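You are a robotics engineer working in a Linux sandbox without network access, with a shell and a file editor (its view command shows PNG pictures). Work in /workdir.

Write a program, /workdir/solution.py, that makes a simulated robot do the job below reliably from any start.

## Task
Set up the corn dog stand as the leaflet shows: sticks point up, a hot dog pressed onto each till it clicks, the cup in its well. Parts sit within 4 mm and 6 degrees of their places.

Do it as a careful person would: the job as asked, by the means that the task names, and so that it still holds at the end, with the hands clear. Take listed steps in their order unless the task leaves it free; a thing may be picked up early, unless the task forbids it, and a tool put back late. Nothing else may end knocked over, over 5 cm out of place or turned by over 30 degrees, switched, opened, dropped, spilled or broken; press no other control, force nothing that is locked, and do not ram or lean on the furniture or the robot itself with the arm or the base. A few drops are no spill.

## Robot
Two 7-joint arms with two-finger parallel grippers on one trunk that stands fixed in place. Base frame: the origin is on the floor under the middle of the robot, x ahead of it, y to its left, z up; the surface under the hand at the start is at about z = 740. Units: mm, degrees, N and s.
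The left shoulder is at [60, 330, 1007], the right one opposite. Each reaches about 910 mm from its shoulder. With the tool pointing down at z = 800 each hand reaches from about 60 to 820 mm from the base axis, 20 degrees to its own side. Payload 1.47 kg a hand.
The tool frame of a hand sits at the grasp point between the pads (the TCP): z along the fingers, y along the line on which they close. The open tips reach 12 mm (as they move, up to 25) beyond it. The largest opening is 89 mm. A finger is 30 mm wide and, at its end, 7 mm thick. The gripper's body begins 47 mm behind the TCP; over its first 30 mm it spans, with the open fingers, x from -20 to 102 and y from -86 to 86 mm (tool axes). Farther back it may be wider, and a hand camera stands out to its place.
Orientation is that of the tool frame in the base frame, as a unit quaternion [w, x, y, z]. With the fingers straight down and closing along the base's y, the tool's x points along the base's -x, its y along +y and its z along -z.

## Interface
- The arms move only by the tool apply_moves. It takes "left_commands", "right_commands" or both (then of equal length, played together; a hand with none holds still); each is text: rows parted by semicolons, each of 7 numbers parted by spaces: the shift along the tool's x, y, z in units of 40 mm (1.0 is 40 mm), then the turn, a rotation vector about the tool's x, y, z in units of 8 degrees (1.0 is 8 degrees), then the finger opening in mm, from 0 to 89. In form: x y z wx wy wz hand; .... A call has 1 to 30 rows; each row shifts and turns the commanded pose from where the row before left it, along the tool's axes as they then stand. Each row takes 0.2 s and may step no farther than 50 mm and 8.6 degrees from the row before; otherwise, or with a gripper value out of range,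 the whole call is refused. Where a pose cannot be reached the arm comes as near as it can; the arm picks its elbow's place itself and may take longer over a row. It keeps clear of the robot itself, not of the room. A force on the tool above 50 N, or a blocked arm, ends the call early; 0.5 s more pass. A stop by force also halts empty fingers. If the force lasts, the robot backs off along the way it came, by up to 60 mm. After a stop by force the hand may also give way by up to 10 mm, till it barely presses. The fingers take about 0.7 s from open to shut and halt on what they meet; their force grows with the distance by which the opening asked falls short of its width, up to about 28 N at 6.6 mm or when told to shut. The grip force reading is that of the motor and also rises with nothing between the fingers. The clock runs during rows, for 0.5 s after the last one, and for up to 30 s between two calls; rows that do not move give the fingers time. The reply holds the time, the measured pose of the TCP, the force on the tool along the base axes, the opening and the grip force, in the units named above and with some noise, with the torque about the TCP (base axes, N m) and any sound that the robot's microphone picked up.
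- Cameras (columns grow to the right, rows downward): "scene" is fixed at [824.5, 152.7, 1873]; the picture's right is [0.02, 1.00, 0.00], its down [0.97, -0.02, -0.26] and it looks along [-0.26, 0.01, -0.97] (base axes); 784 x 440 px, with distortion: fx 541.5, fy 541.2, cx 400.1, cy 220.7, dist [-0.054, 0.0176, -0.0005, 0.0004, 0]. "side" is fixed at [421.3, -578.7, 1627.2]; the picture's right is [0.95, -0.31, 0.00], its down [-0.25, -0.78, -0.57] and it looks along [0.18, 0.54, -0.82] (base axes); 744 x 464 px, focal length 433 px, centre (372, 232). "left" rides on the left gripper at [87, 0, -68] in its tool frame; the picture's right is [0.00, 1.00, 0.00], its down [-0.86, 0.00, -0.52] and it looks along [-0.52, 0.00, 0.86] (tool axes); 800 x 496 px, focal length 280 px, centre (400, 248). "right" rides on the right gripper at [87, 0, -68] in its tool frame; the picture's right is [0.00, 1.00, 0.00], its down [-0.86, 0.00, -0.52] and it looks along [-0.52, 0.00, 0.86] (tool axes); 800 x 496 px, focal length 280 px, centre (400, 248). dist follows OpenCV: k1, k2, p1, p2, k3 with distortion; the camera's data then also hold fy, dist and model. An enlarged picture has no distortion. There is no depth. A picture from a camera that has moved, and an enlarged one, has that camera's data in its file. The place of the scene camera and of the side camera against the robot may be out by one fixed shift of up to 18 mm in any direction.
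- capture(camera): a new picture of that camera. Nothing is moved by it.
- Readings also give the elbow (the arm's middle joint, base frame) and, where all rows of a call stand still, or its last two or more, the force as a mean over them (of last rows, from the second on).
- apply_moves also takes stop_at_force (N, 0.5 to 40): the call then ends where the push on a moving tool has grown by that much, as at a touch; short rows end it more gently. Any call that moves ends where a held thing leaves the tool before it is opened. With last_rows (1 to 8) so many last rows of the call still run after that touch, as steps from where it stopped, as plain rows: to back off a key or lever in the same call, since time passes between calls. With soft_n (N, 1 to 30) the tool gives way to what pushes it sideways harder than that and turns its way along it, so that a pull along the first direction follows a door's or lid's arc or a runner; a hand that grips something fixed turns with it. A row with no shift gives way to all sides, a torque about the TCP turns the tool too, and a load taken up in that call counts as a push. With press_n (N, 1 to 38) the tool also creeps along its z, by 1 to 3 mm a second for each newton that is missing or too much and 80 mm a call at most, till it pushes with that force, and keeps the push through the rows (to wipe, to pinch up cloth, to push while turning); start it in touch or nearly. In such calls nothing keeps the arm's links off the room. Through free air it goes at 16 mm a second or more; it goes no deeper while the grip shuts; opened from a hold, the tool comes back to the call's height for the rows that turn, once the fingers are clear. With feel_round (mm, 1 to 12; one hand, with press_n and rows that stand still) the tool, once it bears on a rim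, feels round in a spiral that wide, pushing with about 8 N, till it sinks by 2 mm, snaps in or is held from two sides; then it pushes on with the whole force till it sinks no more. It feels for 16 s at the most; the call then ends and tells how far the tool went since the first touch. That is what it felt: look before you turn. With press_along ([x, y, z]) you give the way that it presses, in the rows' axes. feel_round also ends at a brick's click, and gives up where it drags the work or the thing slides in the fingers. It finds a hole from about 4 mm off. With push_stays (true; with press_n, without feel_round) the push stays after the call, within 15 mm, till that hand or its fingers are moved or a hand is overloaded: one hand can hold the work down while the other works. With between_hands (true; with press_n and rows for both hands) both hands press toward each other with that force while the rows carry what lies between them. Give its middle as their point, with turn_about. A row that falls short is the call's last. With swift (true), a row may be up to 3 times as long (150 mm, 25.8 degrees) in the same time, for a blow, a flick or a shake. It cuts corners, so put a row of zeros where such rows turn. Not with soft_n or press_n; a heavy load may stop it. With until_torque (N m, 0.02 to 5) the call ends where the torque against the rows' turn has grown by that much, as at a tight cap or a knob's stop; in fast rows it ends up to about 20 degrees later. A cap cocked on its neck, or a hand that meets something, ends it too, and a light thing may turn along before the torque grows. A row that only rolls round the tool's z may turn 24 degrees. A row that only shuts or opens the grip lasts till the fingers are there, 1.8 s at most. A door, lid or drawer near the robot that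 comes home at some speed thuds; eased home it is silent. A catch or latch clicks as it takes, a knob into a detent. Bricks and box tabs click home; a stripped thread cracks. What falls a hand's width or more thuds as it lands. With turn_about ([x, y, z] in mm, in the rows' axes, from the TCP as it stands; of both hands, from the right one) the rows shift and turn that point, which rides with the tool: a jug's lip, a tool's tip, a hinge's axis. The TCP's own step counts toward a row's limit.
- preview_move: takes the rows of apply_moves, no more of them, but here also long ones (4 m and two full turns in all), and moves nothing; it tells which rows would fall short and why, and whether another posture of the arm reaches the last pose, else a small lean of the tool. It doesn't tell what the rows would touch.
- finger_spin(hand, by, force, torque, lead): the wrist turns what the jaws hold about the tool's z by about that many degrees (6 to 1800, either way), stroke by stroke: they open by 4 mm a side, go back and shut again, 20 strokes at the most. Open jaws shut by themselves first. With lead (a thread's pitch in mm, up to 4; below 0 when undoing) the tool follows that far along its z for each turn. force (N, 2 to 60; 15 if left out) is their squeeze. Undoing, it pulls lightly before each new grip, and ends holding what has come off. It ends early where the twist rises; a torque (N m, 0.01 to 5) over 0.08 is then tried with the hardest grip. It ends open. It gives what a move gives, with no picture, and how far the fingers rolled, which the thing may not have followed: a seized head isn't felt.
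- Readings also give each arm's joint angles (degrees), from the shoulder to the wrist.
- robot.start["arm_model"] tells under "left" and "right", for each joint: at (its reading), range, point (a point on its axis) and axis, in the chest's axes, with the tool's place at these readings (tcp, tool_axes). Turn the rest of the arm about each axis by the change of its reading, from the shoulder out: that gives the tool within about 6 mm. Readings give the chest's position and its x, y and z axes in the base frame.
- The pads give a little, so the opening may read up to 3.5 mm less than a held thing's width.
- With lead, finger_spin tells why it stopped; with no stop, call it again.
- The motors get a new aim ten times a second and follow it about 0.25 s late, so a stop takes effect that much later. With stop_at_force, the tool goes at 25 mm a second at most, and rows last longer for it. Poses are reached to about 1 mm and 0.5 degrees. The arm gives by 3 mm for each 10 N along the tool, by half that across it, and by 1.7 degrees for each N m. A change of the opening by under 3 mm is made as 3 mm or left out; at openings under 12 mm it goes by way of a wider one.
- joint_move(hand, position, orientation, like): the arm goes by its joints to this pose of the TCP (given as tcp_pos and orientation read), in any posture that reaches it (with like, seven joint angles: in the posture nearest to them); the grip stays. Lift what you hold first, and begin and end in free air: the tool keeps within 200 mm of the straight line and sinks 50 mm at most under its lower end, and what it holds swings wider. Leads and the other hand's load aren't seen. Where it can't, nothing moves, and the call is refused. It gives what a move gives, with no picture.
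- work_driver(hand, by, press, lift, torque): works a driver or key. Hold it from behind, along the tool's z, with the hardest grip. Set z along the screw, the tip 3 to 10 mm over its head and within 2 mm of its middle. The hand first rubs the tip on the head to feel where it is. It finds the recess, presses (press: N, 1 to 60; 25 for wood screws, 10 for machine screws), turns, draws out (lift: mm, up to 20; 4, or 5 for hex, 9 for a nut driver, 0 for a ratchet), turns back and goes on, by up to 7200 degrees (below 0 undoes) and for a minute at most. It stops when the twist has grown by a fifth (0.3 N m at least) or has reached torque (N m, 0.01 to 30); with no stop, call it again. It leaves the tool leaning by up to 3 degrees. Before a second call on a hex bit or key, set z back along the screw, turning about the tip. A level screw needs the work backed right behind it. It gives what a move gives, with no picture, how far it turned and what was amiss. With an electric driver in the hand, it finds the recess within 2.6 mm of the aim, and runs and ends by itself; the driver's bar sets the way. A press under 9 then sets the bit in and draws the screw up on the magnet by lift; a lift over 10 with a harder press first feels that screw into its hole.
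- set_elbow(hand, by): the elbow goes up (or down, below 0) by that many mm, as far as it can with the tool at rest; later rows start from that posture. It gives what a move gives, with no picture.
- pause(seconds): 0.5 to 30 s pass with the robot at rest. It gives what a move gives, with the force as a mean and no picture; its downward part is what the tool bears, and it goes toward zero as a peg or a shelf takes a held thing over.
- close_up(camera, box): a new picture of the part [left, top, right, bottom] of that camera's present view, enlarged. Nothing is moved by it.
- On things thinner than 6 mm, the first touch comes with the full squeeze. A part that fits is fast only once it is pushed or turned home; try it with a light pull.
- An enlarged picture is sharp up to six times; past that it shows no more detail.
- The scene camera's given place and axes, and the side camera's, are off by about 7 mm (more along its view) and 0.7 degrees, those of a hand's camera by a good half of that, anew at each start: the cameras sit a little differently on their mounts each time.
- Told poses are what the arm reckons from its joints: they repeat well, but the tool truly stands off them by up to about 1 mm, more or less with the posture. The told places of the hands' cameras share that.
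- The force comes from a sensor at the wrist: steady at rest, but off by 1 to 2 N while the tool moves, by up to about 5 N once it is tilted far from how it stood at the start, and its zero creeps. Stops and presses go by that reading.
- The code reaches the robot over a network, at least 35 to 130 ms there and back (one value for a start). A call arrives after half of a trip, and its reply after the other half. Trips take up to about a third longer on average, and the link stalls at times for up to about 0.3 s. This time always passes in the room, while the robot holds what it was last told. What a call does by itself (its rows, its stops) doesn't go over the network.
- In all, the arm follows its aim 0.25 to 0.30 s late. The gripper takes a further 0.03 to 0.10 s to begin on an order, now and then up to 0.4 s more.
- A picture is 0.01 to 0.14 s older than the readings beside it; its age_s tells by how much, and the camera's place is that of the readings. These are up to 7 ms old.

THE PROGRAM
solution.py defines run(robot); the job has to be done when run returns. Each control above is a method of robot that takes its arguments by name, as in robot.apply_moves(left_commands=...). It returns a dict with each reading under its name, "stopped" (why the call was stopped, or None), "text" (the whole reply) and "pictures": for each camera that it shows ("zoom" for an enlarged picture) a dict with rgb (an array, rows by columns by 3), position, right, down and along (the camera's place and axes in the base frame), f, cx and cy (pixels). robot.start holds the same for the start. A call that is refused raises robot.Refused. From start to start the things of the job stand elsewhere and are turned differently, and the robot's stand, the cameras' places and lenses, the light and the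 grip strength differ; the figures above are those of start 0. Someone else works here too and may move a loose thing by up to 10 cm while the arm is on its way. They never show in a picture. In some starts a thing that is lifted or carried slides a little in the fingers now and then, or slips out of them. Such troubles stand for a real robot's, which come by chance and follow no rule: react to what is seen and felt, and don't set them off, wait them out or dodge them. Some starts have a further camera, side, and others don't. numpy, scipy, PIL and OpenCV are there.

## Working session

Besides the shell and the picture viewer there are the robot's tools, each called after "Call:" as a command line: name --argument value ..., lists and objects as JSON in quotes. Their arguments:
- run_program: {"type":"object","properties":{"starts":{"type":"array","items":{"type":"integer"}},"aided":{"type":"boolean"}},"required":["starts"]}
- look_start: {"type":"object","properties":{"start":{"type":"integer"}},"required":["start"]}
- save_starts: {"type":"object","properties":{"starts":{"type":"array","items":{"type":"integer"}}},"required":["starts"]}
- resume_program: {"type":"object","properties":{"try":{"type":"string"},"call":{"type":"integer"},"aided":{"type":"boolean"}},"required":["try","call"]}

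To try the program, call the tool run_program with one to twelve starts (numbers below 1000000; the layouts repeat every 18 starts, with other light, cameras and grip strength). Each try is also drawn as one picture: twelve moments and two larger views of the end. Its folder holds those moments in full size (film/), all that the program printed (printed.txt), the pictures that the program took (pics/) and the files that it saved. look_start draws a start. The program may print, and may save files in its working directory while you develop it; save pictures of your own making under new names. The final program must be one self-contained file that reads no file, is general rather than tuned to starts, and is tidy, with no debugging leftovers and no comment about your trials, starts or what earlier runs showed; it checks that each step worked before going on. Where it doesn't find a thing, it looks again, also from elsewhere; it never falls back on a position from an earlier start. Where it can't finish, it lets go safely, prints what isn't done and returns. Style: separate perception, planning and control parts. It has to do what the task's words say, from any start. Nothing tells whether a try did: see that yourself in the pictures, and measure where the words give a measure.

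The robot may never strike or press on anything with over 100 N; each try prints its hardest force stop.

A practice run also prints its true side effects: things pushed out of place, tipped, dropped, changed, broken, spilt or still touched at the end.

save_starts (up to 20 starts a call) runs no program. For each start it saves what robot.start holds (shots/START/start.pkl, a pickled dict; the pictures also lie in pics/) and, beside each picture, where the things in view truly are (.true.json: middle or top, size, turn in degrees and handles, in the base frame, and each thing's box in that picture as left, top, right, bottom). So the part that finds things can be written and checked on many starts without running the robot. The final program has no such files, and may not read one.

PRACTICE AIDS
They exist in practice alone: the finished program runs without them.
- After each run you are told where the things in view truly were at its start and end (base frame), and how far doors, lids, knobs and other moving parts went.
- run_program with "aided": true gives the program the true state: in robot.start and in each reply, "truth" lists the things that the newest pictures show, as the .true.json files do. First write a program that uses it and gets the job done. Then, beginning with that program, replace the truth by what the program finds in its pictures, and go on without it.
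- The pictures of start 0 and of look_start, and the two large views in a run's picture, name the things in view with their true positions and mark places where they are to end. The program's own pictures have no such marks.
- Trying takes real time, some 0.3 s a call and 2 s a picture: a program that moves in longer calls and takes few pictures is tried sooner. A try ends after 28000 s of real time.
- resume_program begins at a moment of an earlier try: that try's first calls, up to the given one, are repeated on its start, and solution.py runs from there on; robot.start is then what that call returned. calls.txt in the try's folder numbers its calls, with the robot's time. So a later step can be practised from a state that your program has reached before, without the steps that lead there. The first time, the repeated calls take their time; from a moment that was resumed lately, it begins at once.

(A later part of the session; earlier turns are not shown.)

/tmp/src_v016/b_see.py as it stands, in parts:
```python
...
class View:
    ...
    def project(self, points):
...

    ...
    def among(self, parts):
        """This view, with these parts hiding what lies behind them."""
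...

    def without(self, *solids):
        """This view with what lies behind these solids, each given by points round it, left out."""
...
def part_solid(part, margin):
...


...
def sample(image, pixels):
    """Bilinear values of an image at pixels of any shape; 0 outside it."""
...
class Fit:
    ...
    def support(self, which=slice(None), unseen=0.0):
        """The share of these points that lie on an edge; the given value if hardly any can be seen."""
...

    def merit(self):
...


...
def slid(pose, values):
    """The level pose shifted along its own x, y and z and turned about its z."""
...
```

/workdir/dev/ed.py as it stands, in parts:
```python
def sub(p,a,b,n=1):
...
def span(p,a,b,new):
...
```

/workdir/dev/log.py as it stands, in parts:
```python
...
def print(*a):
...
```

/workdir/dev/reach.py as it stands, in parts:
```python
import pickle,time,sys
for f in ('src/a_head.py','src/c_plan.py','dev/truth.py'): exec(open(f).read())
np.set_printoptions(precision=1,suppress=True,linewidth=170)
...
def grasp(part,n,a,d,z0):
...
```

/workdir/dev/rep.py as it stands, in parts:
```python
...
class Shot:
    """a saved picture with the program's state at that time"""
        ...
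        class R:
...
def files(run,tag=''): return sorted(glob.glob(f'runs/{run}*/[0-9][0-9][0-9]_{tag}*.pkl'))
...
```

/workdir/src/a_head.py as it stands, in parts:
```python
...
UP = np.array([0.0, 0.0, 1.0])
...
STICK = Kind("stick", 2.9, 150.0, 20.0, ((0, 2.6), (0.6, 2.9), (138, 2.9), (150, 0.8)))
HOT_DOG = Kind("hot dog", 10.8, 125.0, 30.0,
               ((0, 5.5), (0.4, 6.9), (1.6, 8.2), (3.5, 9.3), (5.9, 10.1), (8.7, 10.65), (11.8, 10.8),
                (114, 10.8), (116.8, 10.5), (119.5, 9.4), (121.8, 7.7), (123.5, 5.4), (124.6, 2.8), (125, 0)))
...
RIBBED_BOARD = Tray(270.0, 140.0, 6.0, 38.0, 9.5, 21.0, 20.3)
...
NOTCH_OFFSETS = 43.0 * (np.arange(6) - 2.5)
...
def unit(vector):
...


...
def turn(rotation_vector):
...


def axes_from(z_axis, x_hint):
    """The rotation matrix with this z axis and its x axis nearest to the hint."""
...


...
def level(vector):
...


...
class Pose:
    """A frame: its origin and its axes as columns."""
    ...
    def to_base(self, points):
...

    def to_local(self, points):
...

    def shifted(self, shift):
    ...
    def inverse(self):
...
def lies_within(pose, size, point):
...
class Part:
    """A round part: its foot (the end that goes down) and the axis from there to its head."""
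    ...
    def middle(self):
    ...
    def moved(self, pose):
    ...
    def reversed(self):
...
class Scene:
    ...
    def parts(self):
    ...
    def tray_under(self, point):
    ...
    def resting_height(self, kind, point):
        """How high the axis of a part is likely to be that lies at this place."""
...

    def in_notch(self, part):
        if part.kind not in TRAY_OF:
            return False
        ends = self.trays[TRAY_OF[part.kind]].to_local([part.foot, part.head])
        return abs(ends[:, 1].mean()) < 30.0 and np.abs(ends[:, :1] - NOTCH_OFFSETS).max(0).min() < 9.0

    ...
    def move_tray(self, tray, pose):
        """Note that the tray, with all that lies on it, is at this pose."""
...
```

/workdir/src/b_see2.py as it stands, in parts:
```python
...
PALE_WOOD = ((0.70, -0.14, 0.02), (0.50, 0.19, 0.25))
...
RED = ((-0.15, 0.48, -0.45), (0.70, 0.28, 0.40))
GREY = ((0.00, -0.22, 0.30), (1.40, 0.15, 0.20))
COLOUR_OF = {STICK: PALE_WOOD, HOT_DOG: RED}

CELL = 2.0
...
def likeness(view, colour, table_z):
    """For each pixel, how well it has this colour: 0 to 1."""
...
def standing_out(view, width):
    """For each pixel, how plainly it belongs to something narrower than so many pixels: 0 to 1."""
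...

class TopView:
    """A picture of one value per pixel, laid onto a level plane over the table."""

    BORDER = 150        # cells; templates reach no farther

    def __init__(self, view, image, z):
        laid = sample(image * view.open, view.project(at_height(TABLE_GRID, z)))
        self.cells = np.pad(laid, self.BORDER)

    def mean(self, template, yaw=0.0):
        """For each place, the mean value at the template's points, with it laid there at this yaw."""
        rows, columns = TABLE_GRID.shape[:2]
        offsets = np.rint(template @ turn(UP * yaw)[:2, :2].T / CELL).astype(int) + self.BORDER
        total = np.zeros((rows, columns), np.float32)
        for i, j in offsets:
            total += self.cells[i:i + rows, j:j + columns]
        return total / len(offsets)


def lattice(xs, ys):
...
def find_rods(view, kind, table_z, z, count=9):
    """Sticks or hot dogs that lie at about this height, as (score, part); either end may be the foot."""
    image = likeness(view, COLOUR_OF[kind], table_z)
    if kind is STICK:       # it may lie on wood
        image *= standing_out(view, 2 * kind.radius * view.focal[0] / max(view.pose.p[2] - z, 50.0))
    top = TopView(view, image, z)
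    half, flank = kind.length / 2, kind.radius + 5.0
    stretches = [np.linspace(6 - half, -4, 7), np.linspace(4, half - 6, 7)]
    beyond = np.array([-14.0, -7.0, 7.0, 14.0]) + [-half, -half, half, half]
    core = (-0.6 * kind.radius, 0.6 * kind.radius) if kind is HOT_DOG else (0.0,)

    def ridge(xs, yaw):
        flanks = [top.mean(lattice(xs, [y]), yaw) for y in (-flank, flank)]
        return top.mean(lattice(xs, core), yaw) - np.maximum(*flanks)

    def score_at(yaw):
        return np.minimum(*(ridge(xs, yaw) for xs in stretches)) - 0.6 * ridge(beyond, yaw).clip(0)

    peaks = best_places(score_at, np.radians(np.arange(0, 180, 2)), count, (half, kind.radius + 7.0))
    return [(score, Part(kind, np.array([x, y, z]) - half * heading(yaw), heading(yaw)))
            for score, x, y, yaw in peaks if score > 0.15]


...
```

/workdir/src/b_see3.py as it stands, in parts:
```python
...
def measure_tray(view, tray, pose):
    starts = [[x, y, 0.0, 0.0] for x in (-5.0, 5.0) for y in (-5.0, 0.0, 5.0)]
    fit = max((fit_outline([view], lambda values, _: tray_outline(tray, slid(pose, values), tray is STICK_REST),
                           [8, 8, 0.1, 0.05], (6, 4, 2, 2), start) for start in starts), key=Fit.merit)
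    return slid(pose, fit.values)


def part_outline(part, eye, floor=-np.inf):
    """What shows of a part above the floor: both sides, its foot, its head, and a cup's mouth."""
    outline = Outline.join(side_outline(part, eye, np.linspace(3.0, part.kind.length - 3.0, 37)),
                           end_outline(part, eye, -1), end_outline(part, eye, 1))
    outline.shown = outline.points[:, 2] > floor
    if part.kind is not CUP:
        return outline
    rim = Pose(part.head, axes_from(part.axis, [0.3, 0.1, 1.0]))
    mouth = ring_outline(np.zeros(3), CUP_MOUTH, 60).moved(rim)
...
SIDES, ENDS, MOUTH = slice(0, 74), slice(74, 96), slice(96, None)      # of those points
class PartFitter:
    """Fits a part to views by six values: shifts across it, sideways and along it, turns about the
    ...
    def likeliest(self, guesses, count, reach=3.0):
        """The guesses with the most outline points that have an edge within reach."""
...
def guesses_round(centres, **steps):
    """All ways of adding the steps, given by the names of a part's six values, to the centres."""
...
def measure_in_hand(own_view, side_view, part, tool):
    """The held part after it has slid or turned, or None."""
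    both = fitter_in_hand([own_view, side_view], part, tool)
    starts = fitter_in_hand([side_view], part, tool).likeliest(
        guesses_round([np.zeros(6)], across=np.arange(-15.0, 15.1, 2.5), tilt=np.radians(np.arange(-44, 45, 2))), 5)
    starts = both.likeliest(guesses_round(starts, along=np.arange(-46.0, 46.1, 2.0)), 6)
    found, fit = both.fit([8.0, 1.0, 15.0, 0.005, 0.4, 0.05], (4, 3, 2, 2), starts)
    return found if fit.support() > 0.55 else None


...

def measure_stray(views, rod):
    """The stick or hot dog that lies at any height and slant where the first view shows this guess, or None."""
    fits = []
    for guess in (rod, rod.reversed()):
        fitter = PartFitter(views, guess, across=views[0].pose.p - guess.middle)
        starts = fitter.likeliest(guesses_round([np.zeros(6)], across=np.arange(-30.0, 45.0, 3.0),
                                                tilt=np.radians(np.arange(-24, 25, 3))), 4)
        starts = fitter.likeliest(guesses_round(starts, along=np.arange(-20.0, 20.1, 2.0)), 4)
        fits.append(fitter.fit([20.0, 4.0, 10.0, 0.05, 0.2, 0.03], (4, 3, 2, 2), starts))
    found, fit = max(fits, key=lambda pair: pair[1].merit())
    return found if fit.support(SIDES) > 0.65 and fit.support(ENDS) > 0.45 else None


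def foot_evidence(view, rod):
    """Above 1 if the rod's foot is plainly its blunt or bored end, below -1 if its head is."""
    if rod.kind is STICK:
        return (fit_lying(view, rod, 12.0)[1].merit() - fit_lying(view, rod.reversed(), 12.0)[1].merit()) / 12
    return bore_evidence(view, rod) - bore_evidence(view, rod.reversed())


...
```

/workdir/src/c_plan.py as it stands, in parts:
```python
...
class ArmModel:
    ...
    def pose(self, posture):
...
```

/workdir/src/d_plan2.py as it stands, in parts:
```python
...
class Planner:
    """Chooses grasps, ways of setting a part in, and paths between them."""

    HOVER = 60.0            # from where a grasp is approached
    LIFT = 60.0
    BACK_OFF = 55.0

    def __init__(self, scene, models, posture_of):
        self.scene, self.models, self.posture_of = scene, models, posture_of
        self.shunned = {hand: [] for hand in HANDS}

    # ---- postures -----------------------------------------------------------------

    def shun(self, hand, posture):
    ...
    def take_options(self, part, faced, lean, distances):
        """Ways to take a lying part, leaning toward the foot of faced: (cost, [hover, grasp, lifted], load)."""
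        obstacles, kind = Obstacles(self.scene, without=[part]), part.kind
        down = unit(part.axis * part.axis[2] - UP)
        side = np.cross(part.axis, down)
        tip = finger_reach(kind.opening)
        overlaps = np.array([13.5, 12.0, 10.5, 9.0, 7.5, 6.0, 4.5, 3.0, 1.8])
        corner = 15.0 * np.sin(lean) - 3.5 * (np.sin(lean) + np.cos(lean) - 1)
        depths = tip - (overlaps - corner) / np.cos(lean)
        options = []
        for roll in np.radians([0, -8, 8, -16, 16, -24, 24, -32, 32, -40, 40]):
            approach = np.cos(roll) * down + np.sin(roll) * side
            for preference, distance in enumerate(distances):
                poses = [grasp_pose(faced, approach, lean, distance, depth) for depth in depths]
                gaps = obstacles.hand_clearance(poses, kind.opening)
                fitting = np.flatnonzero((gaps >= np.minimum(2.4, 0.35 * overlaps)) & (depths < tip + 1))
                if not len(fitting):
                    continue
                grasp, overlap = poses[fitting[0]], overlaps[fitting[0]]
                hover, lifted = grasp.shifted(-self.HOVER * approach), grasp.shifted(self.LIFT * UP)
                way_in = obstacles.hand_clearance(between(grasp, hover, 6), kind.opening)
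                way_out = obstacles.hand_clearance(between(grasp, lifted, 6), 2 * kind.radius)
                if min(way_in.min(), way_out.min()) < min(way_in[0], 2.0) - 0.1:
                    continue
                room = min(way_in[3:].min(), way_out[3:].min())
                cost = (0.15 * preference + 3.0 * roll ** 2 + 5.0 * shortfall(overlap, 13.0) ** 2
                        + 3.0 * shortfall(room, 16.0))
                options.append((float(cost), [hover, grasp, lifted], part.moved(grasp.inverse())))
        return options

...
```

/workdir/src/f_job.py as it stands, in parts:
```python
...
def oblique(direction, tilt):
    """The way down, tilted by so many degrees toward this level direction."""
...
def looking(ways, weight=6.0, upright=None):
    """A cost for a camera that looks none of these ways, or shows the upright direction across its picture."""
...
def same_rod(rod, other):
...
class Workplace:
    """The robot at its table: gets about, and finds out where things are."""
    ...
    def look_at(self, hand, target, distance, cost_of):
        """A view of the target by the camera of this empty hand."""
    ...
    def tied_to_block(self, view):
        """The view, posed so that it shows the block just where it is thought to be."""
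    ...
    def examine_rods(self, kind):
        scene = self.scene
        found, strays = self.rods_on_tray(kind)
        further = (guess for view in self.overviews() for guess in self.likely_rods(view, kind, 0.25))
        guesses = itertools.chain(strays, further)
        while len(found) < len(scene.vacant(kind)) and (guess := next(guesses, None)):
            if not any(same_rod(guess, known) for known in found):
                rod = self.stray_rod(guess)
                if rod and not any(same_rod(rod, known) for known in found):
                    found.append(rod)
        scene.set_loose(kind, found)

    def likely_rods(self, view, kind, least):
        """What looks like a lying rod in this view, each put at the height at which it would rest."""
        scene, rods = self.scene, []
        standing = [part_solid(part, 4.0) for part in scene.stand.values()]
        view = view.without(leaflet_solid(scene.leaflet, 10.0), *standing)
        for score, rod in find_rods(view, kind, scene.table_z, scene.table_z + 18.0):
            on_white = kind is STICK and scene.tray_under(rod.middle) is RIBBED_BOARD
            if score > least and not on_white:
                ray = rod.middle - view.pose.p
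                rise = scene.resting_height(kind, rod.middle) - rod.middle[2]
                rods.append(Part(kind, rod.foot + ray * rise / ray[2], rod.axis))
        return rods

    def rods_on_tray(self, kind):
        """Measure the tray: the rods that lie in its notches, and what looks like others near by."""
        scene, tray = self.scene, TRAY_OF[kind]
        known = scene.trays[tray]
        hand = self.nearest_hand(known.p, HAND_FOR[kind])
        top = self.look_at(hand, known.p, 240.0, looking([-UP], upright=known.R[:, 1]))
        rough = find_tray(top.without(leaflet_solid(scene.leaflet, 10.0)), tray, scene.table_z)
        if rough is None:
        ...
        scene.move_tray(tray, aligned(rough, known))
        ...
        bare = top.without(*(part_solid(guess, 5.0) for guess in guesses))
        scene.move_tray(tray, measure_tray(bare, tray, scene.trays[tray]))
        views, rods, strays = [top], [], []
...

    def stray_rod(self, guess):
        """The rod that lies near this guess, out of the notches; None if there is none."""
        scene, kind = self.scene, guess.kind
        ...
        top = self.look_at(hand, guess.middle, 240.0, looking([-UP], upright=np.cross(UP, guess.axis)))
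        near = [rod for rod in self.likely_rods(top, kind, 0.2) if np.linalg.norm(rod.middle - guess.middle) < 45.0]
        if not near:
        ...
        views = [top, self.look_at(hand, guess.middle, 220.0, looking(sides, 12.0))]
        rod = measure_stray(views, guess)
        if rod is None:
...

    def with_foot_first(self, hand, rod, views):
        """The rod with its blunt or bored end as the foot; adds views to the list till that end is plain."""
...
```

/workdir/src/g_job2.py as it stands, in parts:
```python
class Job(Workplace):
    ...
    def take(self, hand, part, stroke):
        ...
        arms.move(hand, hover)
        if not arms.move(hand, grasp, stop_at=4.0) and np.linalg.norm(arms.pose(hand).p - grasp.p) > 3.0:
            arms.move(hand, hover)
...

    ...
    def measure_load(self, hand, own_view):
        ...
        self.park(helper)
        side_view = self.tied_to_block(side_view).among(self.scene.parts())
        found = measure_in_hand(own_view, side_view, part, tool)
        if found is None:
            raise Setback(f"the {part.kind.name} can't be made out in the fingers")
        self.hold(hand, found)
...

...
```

View /tmp/m.png

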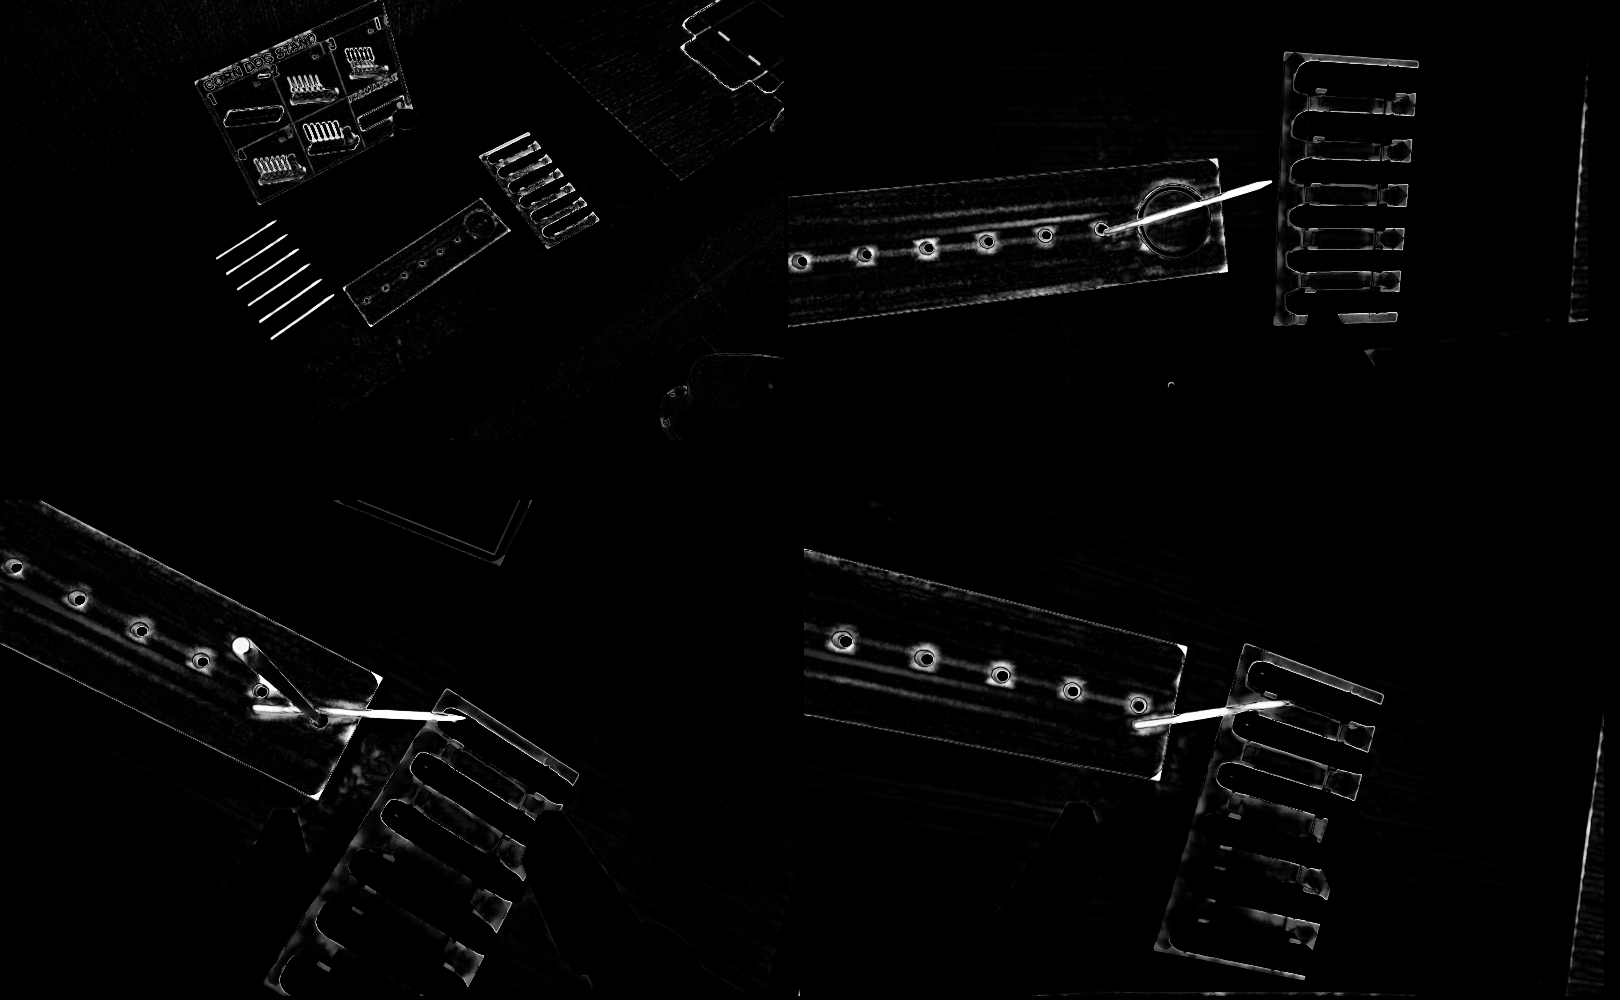

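```bash
cd /workdir && python - <<'E'
exec(open('dev/ed.py').read())
sub('b_see2.py','''    image = likeness(view, COLOUR_OF[kind], table_z)
    if kind is STICK:       # it may lie on wood
        image *= standing_out(view, 2 * kind.radius * view.focal[0] / max(view.pose.p[2] - z, 50.0))
    top = TopView(view, image, z)
''','''    top = TopView(view, rod_likeness(view, kind, table_z), z)
''')
sub('b_see2.py','''class TopView:''','''def rod_likeness(view, kind, table_z):
    """For each pixel, how much it looks like a stick, which may lie on wood, or like a hot dog: 0 to 1."""
    if kind is HOT_DOG:
        return likeness(view, RED, table_z)
    width = 2 * kind.radius * view.focal[0] / max(view.pose.p[2] - table_z - 20.0, 50.0)
    return likeness(view, PALE_WOOD, table_z) * standing_out(view, width)


class TopView:''')
sub('b_see2.py','COLOUR_OF = {STICK: PALE_WOOD, HOT_DOG: RED}\n','')
span('b_see3.py','def measure_stray(views, rod):','def foot_evidence','''def colour_evidence(view, image, kind, middles, axes):
    """For each of many rods, how well the image is bright on it and dark beside it and beyond its ends."""
    half, flank = kind.length / 2, kind.radius + 3.5
    stations = np.linspace(7.0 - half, half - 7.0, 10)
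    template = np.vstack([lattice(stations, np.array([-0.5, 0.5]) * kind.radius), lattice(stations, (-flank, flank)),
                          lattice((-half - 10.0, -half - 4.0, half + 4.0, half + 10.0), [0.0])])
    weights = np.repeat([1.0 / 20, -0.5 / 20, -0.4 / 4], [20, 20, 4])
    sideways = unit(np.cross(axes, middles - view.pose.p))
    points = middles[:, None] + template[:, :1] * axes[:, None] + template[:, 1:] * sideways[:, None]
    return sample(np.where(view.open, image, np.float32(0.3)), view.project(points)) @ weights


def measure_stray(views, rod, table_z):
    """The stick or hot dog that lies at any height and slant where the first view shows this guess, or None."""
    kind = rod.kind
    images = [cv2.GaussianBlur(rod_likeness(view, kind, table_z), (0, 0), 0.8) for view in views]

    def best_round(rod, **steps):
        frame = Pose(rod.middle, axes_from(rod.axis, views[0].pose.p - rod.middle))
        guesses = np.array(guesses_round([np.zeros(6)], **steps))
        middles = frame.to_base(guesses[:, :3]) + np.outer(guesses[:, 0], rod.axis) * drift(rod)
        axes = Rotation.from_rotvec(guesses[:, 3:] @ frame.R.T).apply(rod.axis)
        scores = np.array([colour_evidence(view, image, kind, middles, axes) for view, image in zip(views, images)])
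        buried = middles[:, 2] - np.abs(axes[:, 2]) * kind.length / 2 < table_z - 2.0
        best = (scores.sum(0) - buried).argmax()
        return Part(kind, middles[best] - axes[best] * kind.length / 2, axes[best]), scores[:, best].min()

    def drift(rod):
        ray = views[0].pose.p - rod.middle
        return ray @ rod.axis / np.linalg.norm(np.cross(ray, rod.axis))

    rod, _ = best_round(rod, across=np.arange(-40.0, 61.0, 2.0), along=np.arange(-20.0, 21.0, 5.0),
                        tilt=np.radians(np.arange(-44, 45, 2)))
    rod, score = best_round(rod, across=np.arange(-3.0, 3.1, 1.0), sideways=np.arange(-2.0, 2.1, 1.0),
                            along=np.arange(-6.0, 6.1, 2.0), swing=np.radians([-2, -1, 0, 1, 2]),
                            tilt=np.radians(np.arange(-3, 4)))
    found, fit = max((PartFitter(views, guess, across=UP).fit([2.0, 2.0, 4.0, 0.02, 0.03, 0.03], (3, 2, 2))
                      for guess in (rod, rod.reversed())), key=lambda pair: pair[1].merit())
    global DBG; DBG=(rod,found,score,fit.support(SIDES),fit.support(ENDS))
    return found if score > 0.4 and fit.support(SIDES) > 0.55 else None


''')
sub('f_job.py','measure_stray(views, guess)','measure_stray(views, guess, scene.table_z)')
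E
cat > /tmp/st.py <<'E'
exec(open('/workdir/dev/rep.py').read())
import re
for run in sorted(os.listdir('runs')):
    if run[:3] not in sys.argv[1:]: continue
    F=files(run,'stray_rod'); N=[int(f.split('/')[-1][:3]) for f in F]; last=None; cnt=0
    for i in range(len(F)-1):
        a,b=Shot(run,F[i]),None
        if N[i+1]!=N[i]+1 or a.view.pose.R[2,2]>-0.8: continue
        b=Shot(run,F[i+1])
        if b.view.pose.R[2,2]<-0.85 or not a.truth: continue
        v=a.view; d=unit(v.pose.R[:,2]-0.15*v.pose.R[:,1]); aim=v.pose.p+d*(760-v.pose.p[2])/d[2]
        T=[t for t in a.truth if ('pointed' in t['name'] or 'hot dog' in t['name']) and t['tilt']>20 and t['tilt']<160]
        t=min(T,key=lambda t:np.linalg.norm((t['centre']-aim)[:2])); c=np.array(t['centre'],float); kind=STICK if 'stick' in t['name'] else HOT_DOG
        if np.linalg.norm((c-aim)[:2])>70: continue
        cnt=cnt+1 if last is not None and np.linalg.norm(last-c)<2 else 0; last=c
        if cnt>1: continue
        w=Workplace.__new__(Workplace); w.scene=a.scene; t0=time.process_time()
        near=[r for r in w.likely_rods(v,kind,0.2) if np.linalg.norm(r.middle-c)<45]
        if not near: print(run,N[i],'no guess',c); continue
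        g=near[0]; solids=[part_solid(p,2.0) for p in a.scene.stand.values()]
        r=measure_stray([v.without(*solids),b.view.without(*solids)],g,a.scene.table_z)
        print(run[4:],N[i],kind.name,c,'g',g.middle-c,'col',DBG[0].middle-c,'fit',DBG[1].middle-c,'tilt',t['tilt'],round(np.degrees(np.arccos(DBG[1].axis[2]))),np.round(DBG[2:],2).tolist(),'OK' if r else 'NONE','%.1fs'%(time.process_time()-t0))
E
sed -n 80,88p src/b_see.py; OMP_NUM_THREADS=1 python /tmp/st.py 015 016 017 | sed 's/  */ /g'
```

```text
def sample(image, pixels):
    """Bilinear values of an image at pixels of any shape; 0 outside it."""
    flat = np.asarray(pixels, np.float32).reshape(-1, 2).clip(-1e4, 1e4)
    count = len(flat)
    grid = np.resize(flat, (count // 4096 + 1, min(count + 1, 4096), 2))
    values = cv2.remap(image, grid, None, cv2.INTER_LINEAR)
    return values.reshape(-1, *image.shape[2:])[:count].reshape(np.shape(pixels)[:-1] + image.shape[2:])


start18 17 stick [619. 342. 761.] g [0.4 0.8 0. ] col [ 0.3 -1.4 -1.1] fit [-0.3 -1.5 -0.6] tilt 90 91 [0.83, 1.0, 0.91] OK 1.0s
start26 15 stick [366. 457. 761.] g [ 2. 3.8 -0. ] col [ 2.1 1.1 -9.9] fit [ 1.7 1.5 -9.6] tilt 90 81 [0.03, 0.76, 0.64] NONE 0.9s
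start27 10 hot dog [ 474. -402. 760.] g [-0. -0.2 0.3] col [-0.2 -0.9 6.3] fit [-0.4 1.4 6.1] tilt 90 90 [0.89, 0.91, 0.59] OK 1.0s
start33 107 hot dog [502. 8. 750.] g [-0.7 1.2 0.8] col [-1.4 -0.1 6.7] fit [-1. 0.6 3.4] tilt 90 90 [0.98, 0.98, 0.73] OK 1.0s
start37 71 stick [668. -28. 770.] g [ 1.7 0.3 -27.1] col [-4.4 -0. -0.4] fit [-1.2 0.1 1.2] tilt 68 111 [0.61, 0.95, 1.0] OK 0.9s
start38 50 hot dog [ 571. -108. 786.] g [-1.4 -0.1 0.8] col [-2.1 -1.9 2.7] fit [-0.4 -0.6 0.2] tilt 90 90 [0.86, 1.0, 0.97] OK 0.9s
start45 9 hot dog [ 600. -373. 760.] g [-43.6 -10.9 0.3] col [-42.9 -10.8 4.2] fit [-41.8 -9.1 2.8] tilt 90 92 [0.75, 0.83, 0.86] OK 1.0s
start45 13 hot dog [ 642. -364. 760.] g [-2. 2. 0.3] col [-0.4 -0.7 6.4] fit [ 0.2 -1.2 3.8] tilt 90 93 [0.87, 0.85, 0.7] OK 0.9s
start45 17 hot dog [ 684. -355. 760.] g [-43.6 -8.9 0.3] col [-43.4 -8.8 1.3] fit [-41.9 -8.1 0.8] tilt 90 89 [0.76, 0.97, 0.82] OK 0.9s
start48 17 stick [413. 387. 761.] g [-42.3 7.1 -0. ] col [-41.3 7. -0.2] fit [-41.9 5.5 -0.4] tilt 90 90 [0.8, 1.0, 1.0] OK 0.9s
start48 34 stick [498. 375. 761.] g [43.7 -4.4 -0. ] col [43.5 -4. 2. ] fit [43.5 -6.5 0.4] tilt 90 90 [0.69, 0.97, 0.91] OK 1.0s
start48 36 stick [455. 381. 761.] g [ 1.6 3.8 -0. ] col [1.5 1.3 2. ] fit [1.7 1.7 2. ] tilt 90 90 [0.7, 0.97, 0.68] OK 1.0s
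start50 9 hot dog [ 544. -413. 760.] g [43.5 -1.2 0.3] col [41.7 -3.8 7.1] fit [42.2 -4.1 3.5] tilt 90 93 [0.96, 0.83, 0.73] OK 0.9s
start50 36 stick [ 608. -255. 779.] g [ 1.1 -6.2 -0.1] col [-0.4 0.8 1. ] fit [0.1 0.6 1. ] tilt 90 92 [0.69, 0.91, 0.61] OK 0.9s
start50 41 stick [ 608. -255. 779.] g [-0.1 -2.9 -0.1] col [-0.2 2.2 0.9] fit [ 0.1 -0.1 -0. ] tilt 90 90 [0.32, 0.93, 0.91] NONE 0.9s
start51 40 stick [435. 139. 743.] g [-0.2 -2.6 -0.1] col [ 0.5 -0.4 2. ] fit [ 0.5 -1.3 1.3] tilt 90 90 [0.88, 1.0, 1.0] OK 0.9s
start51 58 stick [763. 2. 743.] g [-2.5 -9.9 -0.1] col [-1.3 0.5 3.9] fit [-1. -0.3 3.5] tilt 90 91 [0.8, 1.0, 0.91] OK 1.0s
start52 27 stick [ 611. -138. 767.] g [ -2.7 11.9 -24.1] col [-7.4 16.2 6.8] fit [-6.6 15.5 5.4] tilt 105 105 [0.67, 0.83, 0.41] OK 0.9s
start52 45 stick [618. -96. 779.] g [-32.6 1.2 -0.1] col [-38.6 2.6 -0.8] fit [-40.6 3.7 -1.1] tilt 90 90 [0.28, 0.44, 0.27] NONE 0.9s
start53 21 hot dog [ 609. -395. 760.] g [-44.6 -1.3 0.3] col [-43. 0.3 4.2] fit [-42.6 0.2 0.6] tilt 90 90 [0.98, 0.93, 0.98] OK 0.9s
start53 25 hot dog [ 652. -395. 760.] g [-0.1 0.7 0.3] col [-0.3 -0.1 7.3] fit [ 0.1 -0.7 6.1] tilt 90 89 [0.97, 0.96, 0.59] OK 0.9s
start53 49 hot dog [ 523. -395. 760.] g [-43.1 -1.4 0.3] col [-43.1 2.8 5.3] fit [-43. 1.4 3.5] tilt 90 93 [0.98, 0.97, 0.68] OK 0.8s
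start53 53 hot dog [ 566. -395. 760.] g [-0. 1. 0.3] col [ 0.1 -1.1 7.3] fit [-0.1 0. 4.8] tilt 90 91 [0.98, 0.97, 0.93] OK 0.9s
start53 57 hot dog [ 609. -395. 760.] g [-1. 3. 0.3] col [-0.9 1. 8.4] fit [0.4 1.5 3.8] tilt 90 89 [0.98, 1.0, 1.0] OK 0.9s
start53 61 hot dog [ 652. -395. 760.] g [-43.7 0.7 0.3] col [-42.8 0. 6.2] fit [-42.1 0.5 3.7] tilt 90 90 [0.98, 1.0, 0.8] OK 1.0s
start54 28 stick [501. 338. 743.] g [-0.1 0.7 -0.1] col [1. 0.6 1.9] fit [ 0.1 -0.9 2.2] tilt 90 91 [0.74, 1.0, 1.0] OK 0.9s
start54 54 stick [501. 338. 743.] g [ 0.1 -1.3 -0.1] col [0.9 0.9 2.9] fit [ 0.2 -0.7 2.2] tilt 90 90 [0.74, 1.0, 1.0] OK 1.0s
start54 71 stick [691. 318. 761.] g [ 0.4 -1.5 0. ] col [0. 1. 3.] fit [-0.3 -0. 3. ] tilt 90 90 [0.81, 1.0, 0.75] OK 1.0s
start54 73 stick [501. 338. 743.] g [ 1.2 -0.4 -0.1] col [0.4 2.2 2.7] fit [0. 0.9 1.8] tilt 90 90 [0.82, 0.99, 0.61] OK 0.9s
start54 94 stick [673. 345. 765.] g [-1. -1.3 -4. ] col [-1.4 2.2 2.2] fit [-0.6 -0.5 1.2] tilt 90 90 [0.65, 0.91, 0.91] OK 1.0s
start54 96 stick [501. 338. 743.] g [ 0. -1.2 -0.1] col [0.8 0.8 1.9] fit [ 0.2 -0.8 2. ] tilt 90 91 [0.77, 1.0, 1.0] OK 0.9s
start55 17 stick [722. 337. 761.] g [41.3 -2.7 -0. ] col [41.1 1.5 2. ] fit [41.4 -0.3 1.6] tilt 90 90 [0.81, 1.0, 0.59] OK 1.0s
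start55 19 stick [679. 339. 761.] g [42.3 -4.7 -0. ] col [42.5 0.3 -0. ] fit [41.9 -1.7 0.4] tilt 90 90 [0.83, 0.98, 1.0] OK 0.9s
start55 21 stick [765. 336. 761.] g [-44.6 2.3 -0. ] col [-43.6 2.3 -0.1] fit [-43.7 1.2 -0.1] tilt 90 90 [0.6, 1.0, 1.0] OK 1.0s
start55 23 stick [636. 340. 761.] g [-43.6 4.3 -0. ] col [-43.3 4.4 2. ] fit [-43.7 3.1 1.7] tilt 90 90 [0.53, 1.0, 0.57] OK 0.9s
start55 25 stick [808. 334. 761.] g [-2.1 -1.7 -0. ] col [-1.1 0.6 3. ] fit [-1. 0.1 1.8] tilt 90 90 [0.35, 1.0, 0.77] NONE 1.0s
start55 27 stick [593. 342. 761.] g [-1.4 -1.4 -0. ] col [-1.7 1.1 3. ] fit [-1.5 0.5 2.3] tilt 90 90 [0.84, 1.0, 0.64] OK 0.9s
start55 43 stick [604. 340. 761.] g [-0.4 0.7 -0. ] col [-0.4 2.9 1. ] fit [-0.4 -0.5 0.3] tilt 90 90 [0.85, 0.97, 0.91] OK 1.0s
start55 50 stick [682. 234. 743.] g [ 5.1 0.9 -0.1] col [2.1 0.2 0.9] fit [ 0.6 -0.5 -0.1] tilt 90 90 [0.69, 0.86, 0.68] OK 1.0s
```

```bash
cd /workdir && python - <<'E'
exec(open('dev/ed.py').read())
span('b_see3.py','def measure_stray(views, rod, table_z):','def foot_evidence','''def likeliest_rod(views, images, rod, floor, **steps):
    """Of the rods so many steps off this one, that which the images show best, and its least evidence.

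    Steps across go along the first view's line of sight.
    """
    kind, sight = rod.kind, views[0].pose.p - rod.middle
    frame = axes_from(rod.axis, sight)
    guesses = np.array(guesses_round([np.zeros(6)], **steps))
    middles = rod.middle + guesses[:, :3] @ [unit(sight), frame[:, 1], rod.axis]
    axes = Rotation.from_rotvec(guesses[:, 3:] @ frame.T).apply(rod.axis)
    evidence = np.array([colour_evidence(view, image, kind, middles, axes) for view, image in zip(views, images)])
    buried = middles[:, 2] - np.abs(axes[:, 2]) * kind.length / 2 < floor
    best = (evidence.sum(0) - buried).argmax()
    return Part(kind, middles[best] - axes[best] * kind.length / 2, axes[best]), evidence[:, best].min()


def measure_stray(views, rod, table_z):
    """The stick or hot dog that lies at any height and slant where the first view shows this guess, or None."""
    images = [cv2.GaussianBlur(rod_likeness(view, rod.kind, table_z), (0, 0), 0.8) for view in views]
    rod, _ = likeliest_rod(views, images, rod, table_z - 2.0, across=np.arange(-40.0, 71.0, 2.0),
                           along=np.arange(-25.0, 26.0, 5.0), tilt=np.radians(np.arange(-50, 51, 2)))
    rod, evidence = likeliest_rod(views, images, rod, table_z - 2.0, across=np.arange(-3.0, 3.1),
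                                  sideways=np.arange(-2.0, 2.1), along=np.arange(-6.0, 6.1, 2.0),
                                  swing=np.radians(np.arange(-2, 3)), tilt=np.radians(np.arange(-3, 4)))
    fits = []
    for guess in (rod, rod.reversed()):
        fitter = PartFitter(views, guess, across=UP)
        starts = fitter.likeliest(guesses_round([np.zeros(6)], along=np.arange(-20.0, 20.1, 2.0)), 3)
        fits.append(fitter.fit([2.0, 2.0, 12.0, 0.02, 0.03, 0.03], (3, 2, 2), starts))
    found, fit = max(fits, key=lambda pair: pair[1].merit())
    global DBG; DBG=(rod,found,evidence,fit.support(SIDES),fit.support(ENDS))
    return found if evidence + fit.support(SIDES) > 1.05 and fit.support(ENDS) > 0.45 else None


''')
sub('b_see3.py','''    return slid(pose, fit.values)


def part_outline''','''    return slid(pose, fit.values)


def centred_on(pose, rods):
    """A tray's pose, slid along its rails so that the rods which lie across them are in its notches."""
    offsets = [min(pose.to_local(rod.middle)[0] - NOTCH_OFFSETS, key=abs) for rod in rods
               if abs(rod.axis @ pose.R[:, 1]) > 0.995 and lies_within(pose, (260.0, 60.0), rod.middle)]
    return pose.shifted(np.median(offsets) * pose.R[:, 0]) if len(offsets) > 2 else pose


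def part_outline''')
sub('b_see3.py','''                           [8, 8, 0.1, 0.05], (6, 4, 2, 2), start) for start in starts), key=Fit.merit)''','''                           [4, 8, 0.1, 0.05], (6, 4, 2, 2), start) for start in starts),
              key=lambda fit: fit.matched.sum())''')
sub('b_see3.py','for x in (-5.0, 5.0) for y in (-5.0, 0.0, 5.0)]','for x in (-3.0, 3.0) for y in (-5.0, 0.0, 5.0)]')
sub('f_job.py','scene.move_tray(tray, measure_tray(bare, tray, scene.trays[tray]))','scene.move_tray(tray, centred_on(measure_tray(bare, tray, scene.trays[tray]), guesses))')
# in hand
sub('b_see3.py','across=np.arange(-15.0, 15.1, 2.5), tilt','across=np.arange(-7.5, 7.6, 1.5), tilt')
sub('b_see3.py','''both.fit([8.0, 1.0, 15.0, 0.005, 0.4, 0.05], (4, 3, 2, 2), starts)
    return found if fit.support() > 0.55 else None''','''both.fit([4.0, 1.0, 15.0, 0.005, 0.4, 0.05], (4, 3, 2, 2), starts)
    return found if fit.support() > 0.55 else None''')
sub('g_job2.py','''        side_view = self.tied_to_block(side_view).among(self.scene.parts())
''','''        side_view = self.tied_to_block(side_view).among(self.scene.parts())
        if part.kind is STICK:      # it isn't to be mistaken for one that stands behind it
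            side_view = side_view.without(*(part_solid(other, 1.5) for other in self.scene.stand.values()))
''')
# strays
sub('f_job.py','''            on_white = kind is STICK and scene.tray_under(rod.middle) is RIBBED_BOARD
            if score > least and not on_white:''','''            rim_of_board = (kind is STICK and scene.tray_under(rod.middle) is RIBBED_BOARD
                            and np.abs(rod.axis @ scene.trays[RIBBED_BOARD].R).max() > 0.995)
            if score > least and not rim_of_board:''')
span('f_job.py','        near = [rod for rod in self.likely_rods(top, kind, 0.2)','    def with_foot_first','''        near = [rod for rod in self.likely_rods(top, kind, 0.25)
                if np.linalg.norm(level(rod.middle - guess.middle)) < 110.0
                and not any(same_rod(rod, other) for other in known)]
        if not near:
            return None
        views, solids = [top], [part_solid(part, 2.0) for part in [*known, *scene.stand.values()]]
        sides = [oblique(turn(UP * yaw) @ near[0].axis, 45) for yaw in np.radians([55, 125, 235, 305])]
        for _ in range(2):
            views.append(self.look_at(hand, near[0].middle, 220.0, looking(sides, 12.0)))
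            if rod := measure_stray([top.without(*solids), views[-1].without(*solids)], near[0], scene.table_z):
                return self.with_foot_first(hand, scene.laid_to_rest(rod, top.pose.p), views)
            sides = sorted(sides, key=lambda way: way @ views[-1].pose.R[:, 2])[:3]
        return None

''')
sub('f_job.py','''    def stray_rod(self, guess):
        """The rod that lies near this guess, out of the notches; None if there is none."""''','''    def stray_rod(self, guess, known):
        """A rod other than the known ones that lies near this guess; None if there is none."""''')
sub('f_job.py','rod = self.stray_rod(guess)','rod = self.stray_rod(guess, found)')
sub('a_head.py','''    def in_notch(self, part):''','''    def laid_to_rest(self, rod, eye):
        """A rod that seems to lie level on what is under it, put just there; it looks the same from the eye."""
        heights = [self.resting_height(rod.kind, rod.middle), self.table_z + rod.kind.radius]
        heights += [heights[1] + tray.plate for tray in [self.tray_under(rod.middle)] if tray]
        height = min(heights, key=lambda height: abs(height - rod.middle[2] + 2.0))
        if abs(rod.middle[2] - height) > 7.0 or abs(rod.axis[2]) > 0.06:
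            return rod
        foot, head = (end + (eye - end) * (height - end[2]) / (eye[2] - end[2]) for end in (rod.foot, rod.head))
        axis = unit(head - foot)
        return Part(rod.kind, (foot + head - rod.kind.length * axis) / 2, axis)

    def in_notch(self, part):''')
# grasps
sub('d_plan2.py','''        overlaps = np.array([13.5, 12.0, 10.5, 9.0, 7.5, 6.0, 4.5, 3.0, 1.8])
''','''        overlaps = np.array([13.5, 12.0, 10.5, 9.0, 7.5, 6.0] + [4.5, 3.0, 1.8] * bool(lean == 0))
''')
sub('d_plan2.py','''                options.append((float(cost), [hover, grasp, lifted], part.moved(grasp.inverse())))
''','''                felt = grasp.shifted(self.TOUCH_DOWN * approach * (overlap < 4.0))
                options.append((float(cost), [hover, felt, lifted], part.moved(grasp.inverse())))
''')
sub('d_plan2.py','''    LIFT = 60.0
''','''    TOUCH_DOWN = 3.5        # how much lower the fingers are sent where they have to feel for the ground
    LIFT = 60.0
''')
sub('g_job2.py','np.linalg.norm(arms.pose(hand).p - grasp.p) > 3.0:','np.linalg.norm(arms.pose(hand).p - grasp.p) > 5.5:')
E
sed -i 's/near=\[r for r in w.likely_rods(v,kind,0.2) if np.linalg.norm(r.middle-c)<45\]/near=[r for r in w.likely_rods(v,kind,0.25) if np.linalg.norm(level(r.middle-c))<32]/; s/^        print(run\[4:\],N\[i\],kind.name,c,.g.,g.middle-c,.col.,DBG\[0\].middle-c,/        print(run[4:],N[i],kind.name,c,"g",g.middle-c,"rest",a.scene.laid_to_rest(DBG[1],v.pose.p).middle-c,/' /tmp/st.py; OMP_NUM_THREADS=1 python /tmp/st.py 015 016 017 | sed 's/  */ /g' | grep -v "start53\|start45"
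```

```text
start18 17 stick [619. 342. 761.] g [0.4 0.8 0. ] rest [-0.3 -0.6 0. ] fit [-0.2 -1.1 -0.9] tilt 90 91 [0.83, 1.0, 1.0] OK 1.2s
start26 15 stick [366. 457. 761.] g [ 2. 3.8 -0. ] rest [ 1.7 1.5 -9.4] fit [ 1.7 1.5 -9.4] tilt 90 81 [0.03, 0.76, 0.64] NONE 1.1s
start27 10 hot dog [ 474. -402. 760.] g [-0. -0.2 0.3] rest [-0.3 2.1 0.3] fit [-0.4 1.4 6.1] tilt 90 90 [0.89, 0.91, 0.59] OK 1.2s
start33 107 hot dog [502. 8. 750.] g [-0.7 1.2 0.8] rest [-0.5 0.2 0.8] fit [-1. 0.6 3.4] tilt 90 90 [0.98, 0.98, 0.73] OK 1.1s
start37 71 stick [668. -28. 770.] g [ 1.7 0.3 -27.1] rest [-1.3 0.1 1.3] fit [-1.3 0.1 1.3] tilt 68 111 [0.61, 0.96, 1.0] OK 1.2s
start38 50 hot dog [ 571. -108. 786.] g [-1.4 -0.1 0.8] rest [-0.4 -0.5 0.8] fit [-0.4 -0.6 0.1] tilt 90 90 [0.86, 1.0, 0.97] OK 1.1s
start48 17 stick [413. 387. 761.] g [ 1.2 1.2 -0. ] rest [ 0.8 -0.7 -0. ] fit [ 0.8 -0.7 -0.2] tilt 90 90 [0.9, 0.96, 1.0] OK 1.1s
start48 34 stick [498. 375. 761.] g [ 2.2 3.5 -0. ] rest [ 0.7 -1.2 -0. ] fit [ 0.7 -1.3 0.1] tilt 90 90 [0.87, 1.0, 0.98] OK 1.3s
start48 36 stick [455. 381. 761.] g [ 1.6 3.8 -0. ] rest [ 1. -0.9 -0. ] fit [ 1.3 -0.6 1.7] tilt 90 90 [0.7, 0.96, 1.0] OK 1.2s
start50 9 hot dog [ 544. -413. 760.] g [-0.1 0.8 0.3] rest [-0.3 -0.5 0.3] fit [-0.3 -0.6 1.6] tilt 90 90 [0.9, 0.98, 0.98] OK 1.3s
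start50 36 stick [ 608. -255. 779.] g [ 1.1 -6.2 -0.1] rest [ 0.1 1.1 -0.1] fit [0.1 0.6 1. ] tilt 90 92 [0.69, 0.91, 0.61] OK 1.2s
start50 41 stick [ 608. -255. 779.] g [-0.1 -2.9 -0.1] rest [ 0.1 -0.1 -0.1] fit [ 0.1 -0.1 -0. ] tilt 90 90 [0.32, 0.93, 0.93] OK 1.1s
start51 40 stick [435. 139. 743.] g [-0.2 -2.6 -0.1] rest [ 0.4 -1.4 -0.1] fit [ 0.5 -1.3 1.3] tilt 90 90 [0.88, 1.0, 1.0] OK 1.2s
start51 58 stick [763. 2. 743.] g [-2.5 -9.9 -0.1] rest [-0.8 -0.3 -0.1] fit [-1. -0.3 3.5] tilt 90 91 [0.8, 1.0, 0.91] OK 1.1s
start52 27 stick [ 611. -138. 767.] g [ -2.7 11.9 -24.1] rest [-0.2 -0.5 0.9] fit [-0.2 -0.5 0.9] tilt 105 75 [0.67, 0.91, 0.75] OK 1.2s
start52 45 stick [618. -96. 779.] g [ 19.7 -23.9 -36.1] rest [-0.6 -0.2 0.5] fit [-0.6 -0.2 0.5] tilt 90 90 [0.64, 0.89, 0.98] OK 1.2s
start54 28 stick [501. 338. 743.] g [-0.1 0.7 -0.1] rest [ 0. -0.9 -0.1] fit [ 0.1 -1. 2.2] tilt 90 91 [0.74, 1.0, 1.0] OK 1.2s
start54 54 stick [501. 338. 743.] g [ 0.1 -1.3 -0.1] rest [ 0.1 -0.7 -0.1] fit [ 0.2 -0.7 2.2] tilt 90 90 [0.74, 1.0, 1.0] OK 1.2s
start54 71 stick [691. 318. 761.] g [ 0.4 -1.5 0. ] rest [ 0.4 -0.6 0. ] fit [-0.3 -0. 3. ] tilt 90 90 [0.81, 1.0, 0.75] OK 1.2s
start54 73 stick [501. 338. 743.] g [ 1.2 -0.4 -0.1] rest [-0.1 -1. -0.1] fit [-0.4 -0.9 1.7] tilt 90 91 [0.82, 1.0, 1.0] OK 1.1s
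start54 94 stick [673. 345. 765.] g [-1. -1.3 -4. ] rest [-0.5 0.1 -4. ] fit [-0.5 -0.5 1.2] tilt 90 90 [0.65, 0.92, 0.93] OK 1.3s
start54 96 stick [501. 338. 743.] g [ 0. -1.2 -0.1] rest [ 0.1 -0.7 -0.1] fit [ 0.2 -0.8 2. ] tilt 90 91 [0.77, 1.0, 1.0] OK 1.1s
start55 17 stick [722. 337. 761.] g [-2.1 -0.7 -0. ] rest [-1. -0.1 -0. ] fit [-1. 0.1 0.9] tilt 90 90 [0.72, 1.0, 1.0] OK 1.2s
start55 19 stick [679. 339. 761.] g [-1.1 -2.7 -0. ] rest [-0.9 -0.3 -0. ] fit [-0.9 -0.2 0.6] tilt 90 90 [0.7, 1.0, 1.0] OK 1.1s
start55 21 stick [765. 336. 761.] g [-1.1 -1.6 -0. ] rest [-0.8 -0.4 -0. ] fit [-0.8 -0.4 -0. ] tilt 90 90 [0.67, 1.0, 1.0] OK 1.3s
start55 23 stick [636. 340. 761.] g [-2.1 4.3 -0. ] rest [-1. 0.1 -0. ] fit [-1.1 0.3 1.7] tilt 90 90 [0.82, 0.99, 0.77] OK 1.1s
start55 25 stick [808. 334. 761.] g [-2.1 -1.7 -0. ] rest [-0.9 0.1 -0. ] fit [-1. 0.1 1.8] tilt 90 90 [0.35, 1.0, 0.77] OK 1.2s
start55 27 stick [593. 342. 761.] g [-1.4 -1.4 -0. ] rest [-1.2 -0.6 -0. ] fit [-1.5 -0.1 2. ] tilt 90 90 [0.84, 1.0, 0.7] OK 1.2s
start55 43 stick [604. 340. 761.] g [-0.4 0.7 -0. ] rest [-0.4 -0.8 -0. ] fit [-0.4 -0.7 0.3] tilt 90 90 [0.85, 0.97, 0.91] OK 1.3s
start55 50 stick [682. 234. 743.] g [ 5.1 0.9 -0.1] rest [-0.1 -0.6 -0.1] fit [ 0. -0.6 0.1] tilt 90 90 [0.69, 0.9, 0.91] OK 1.2s
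```

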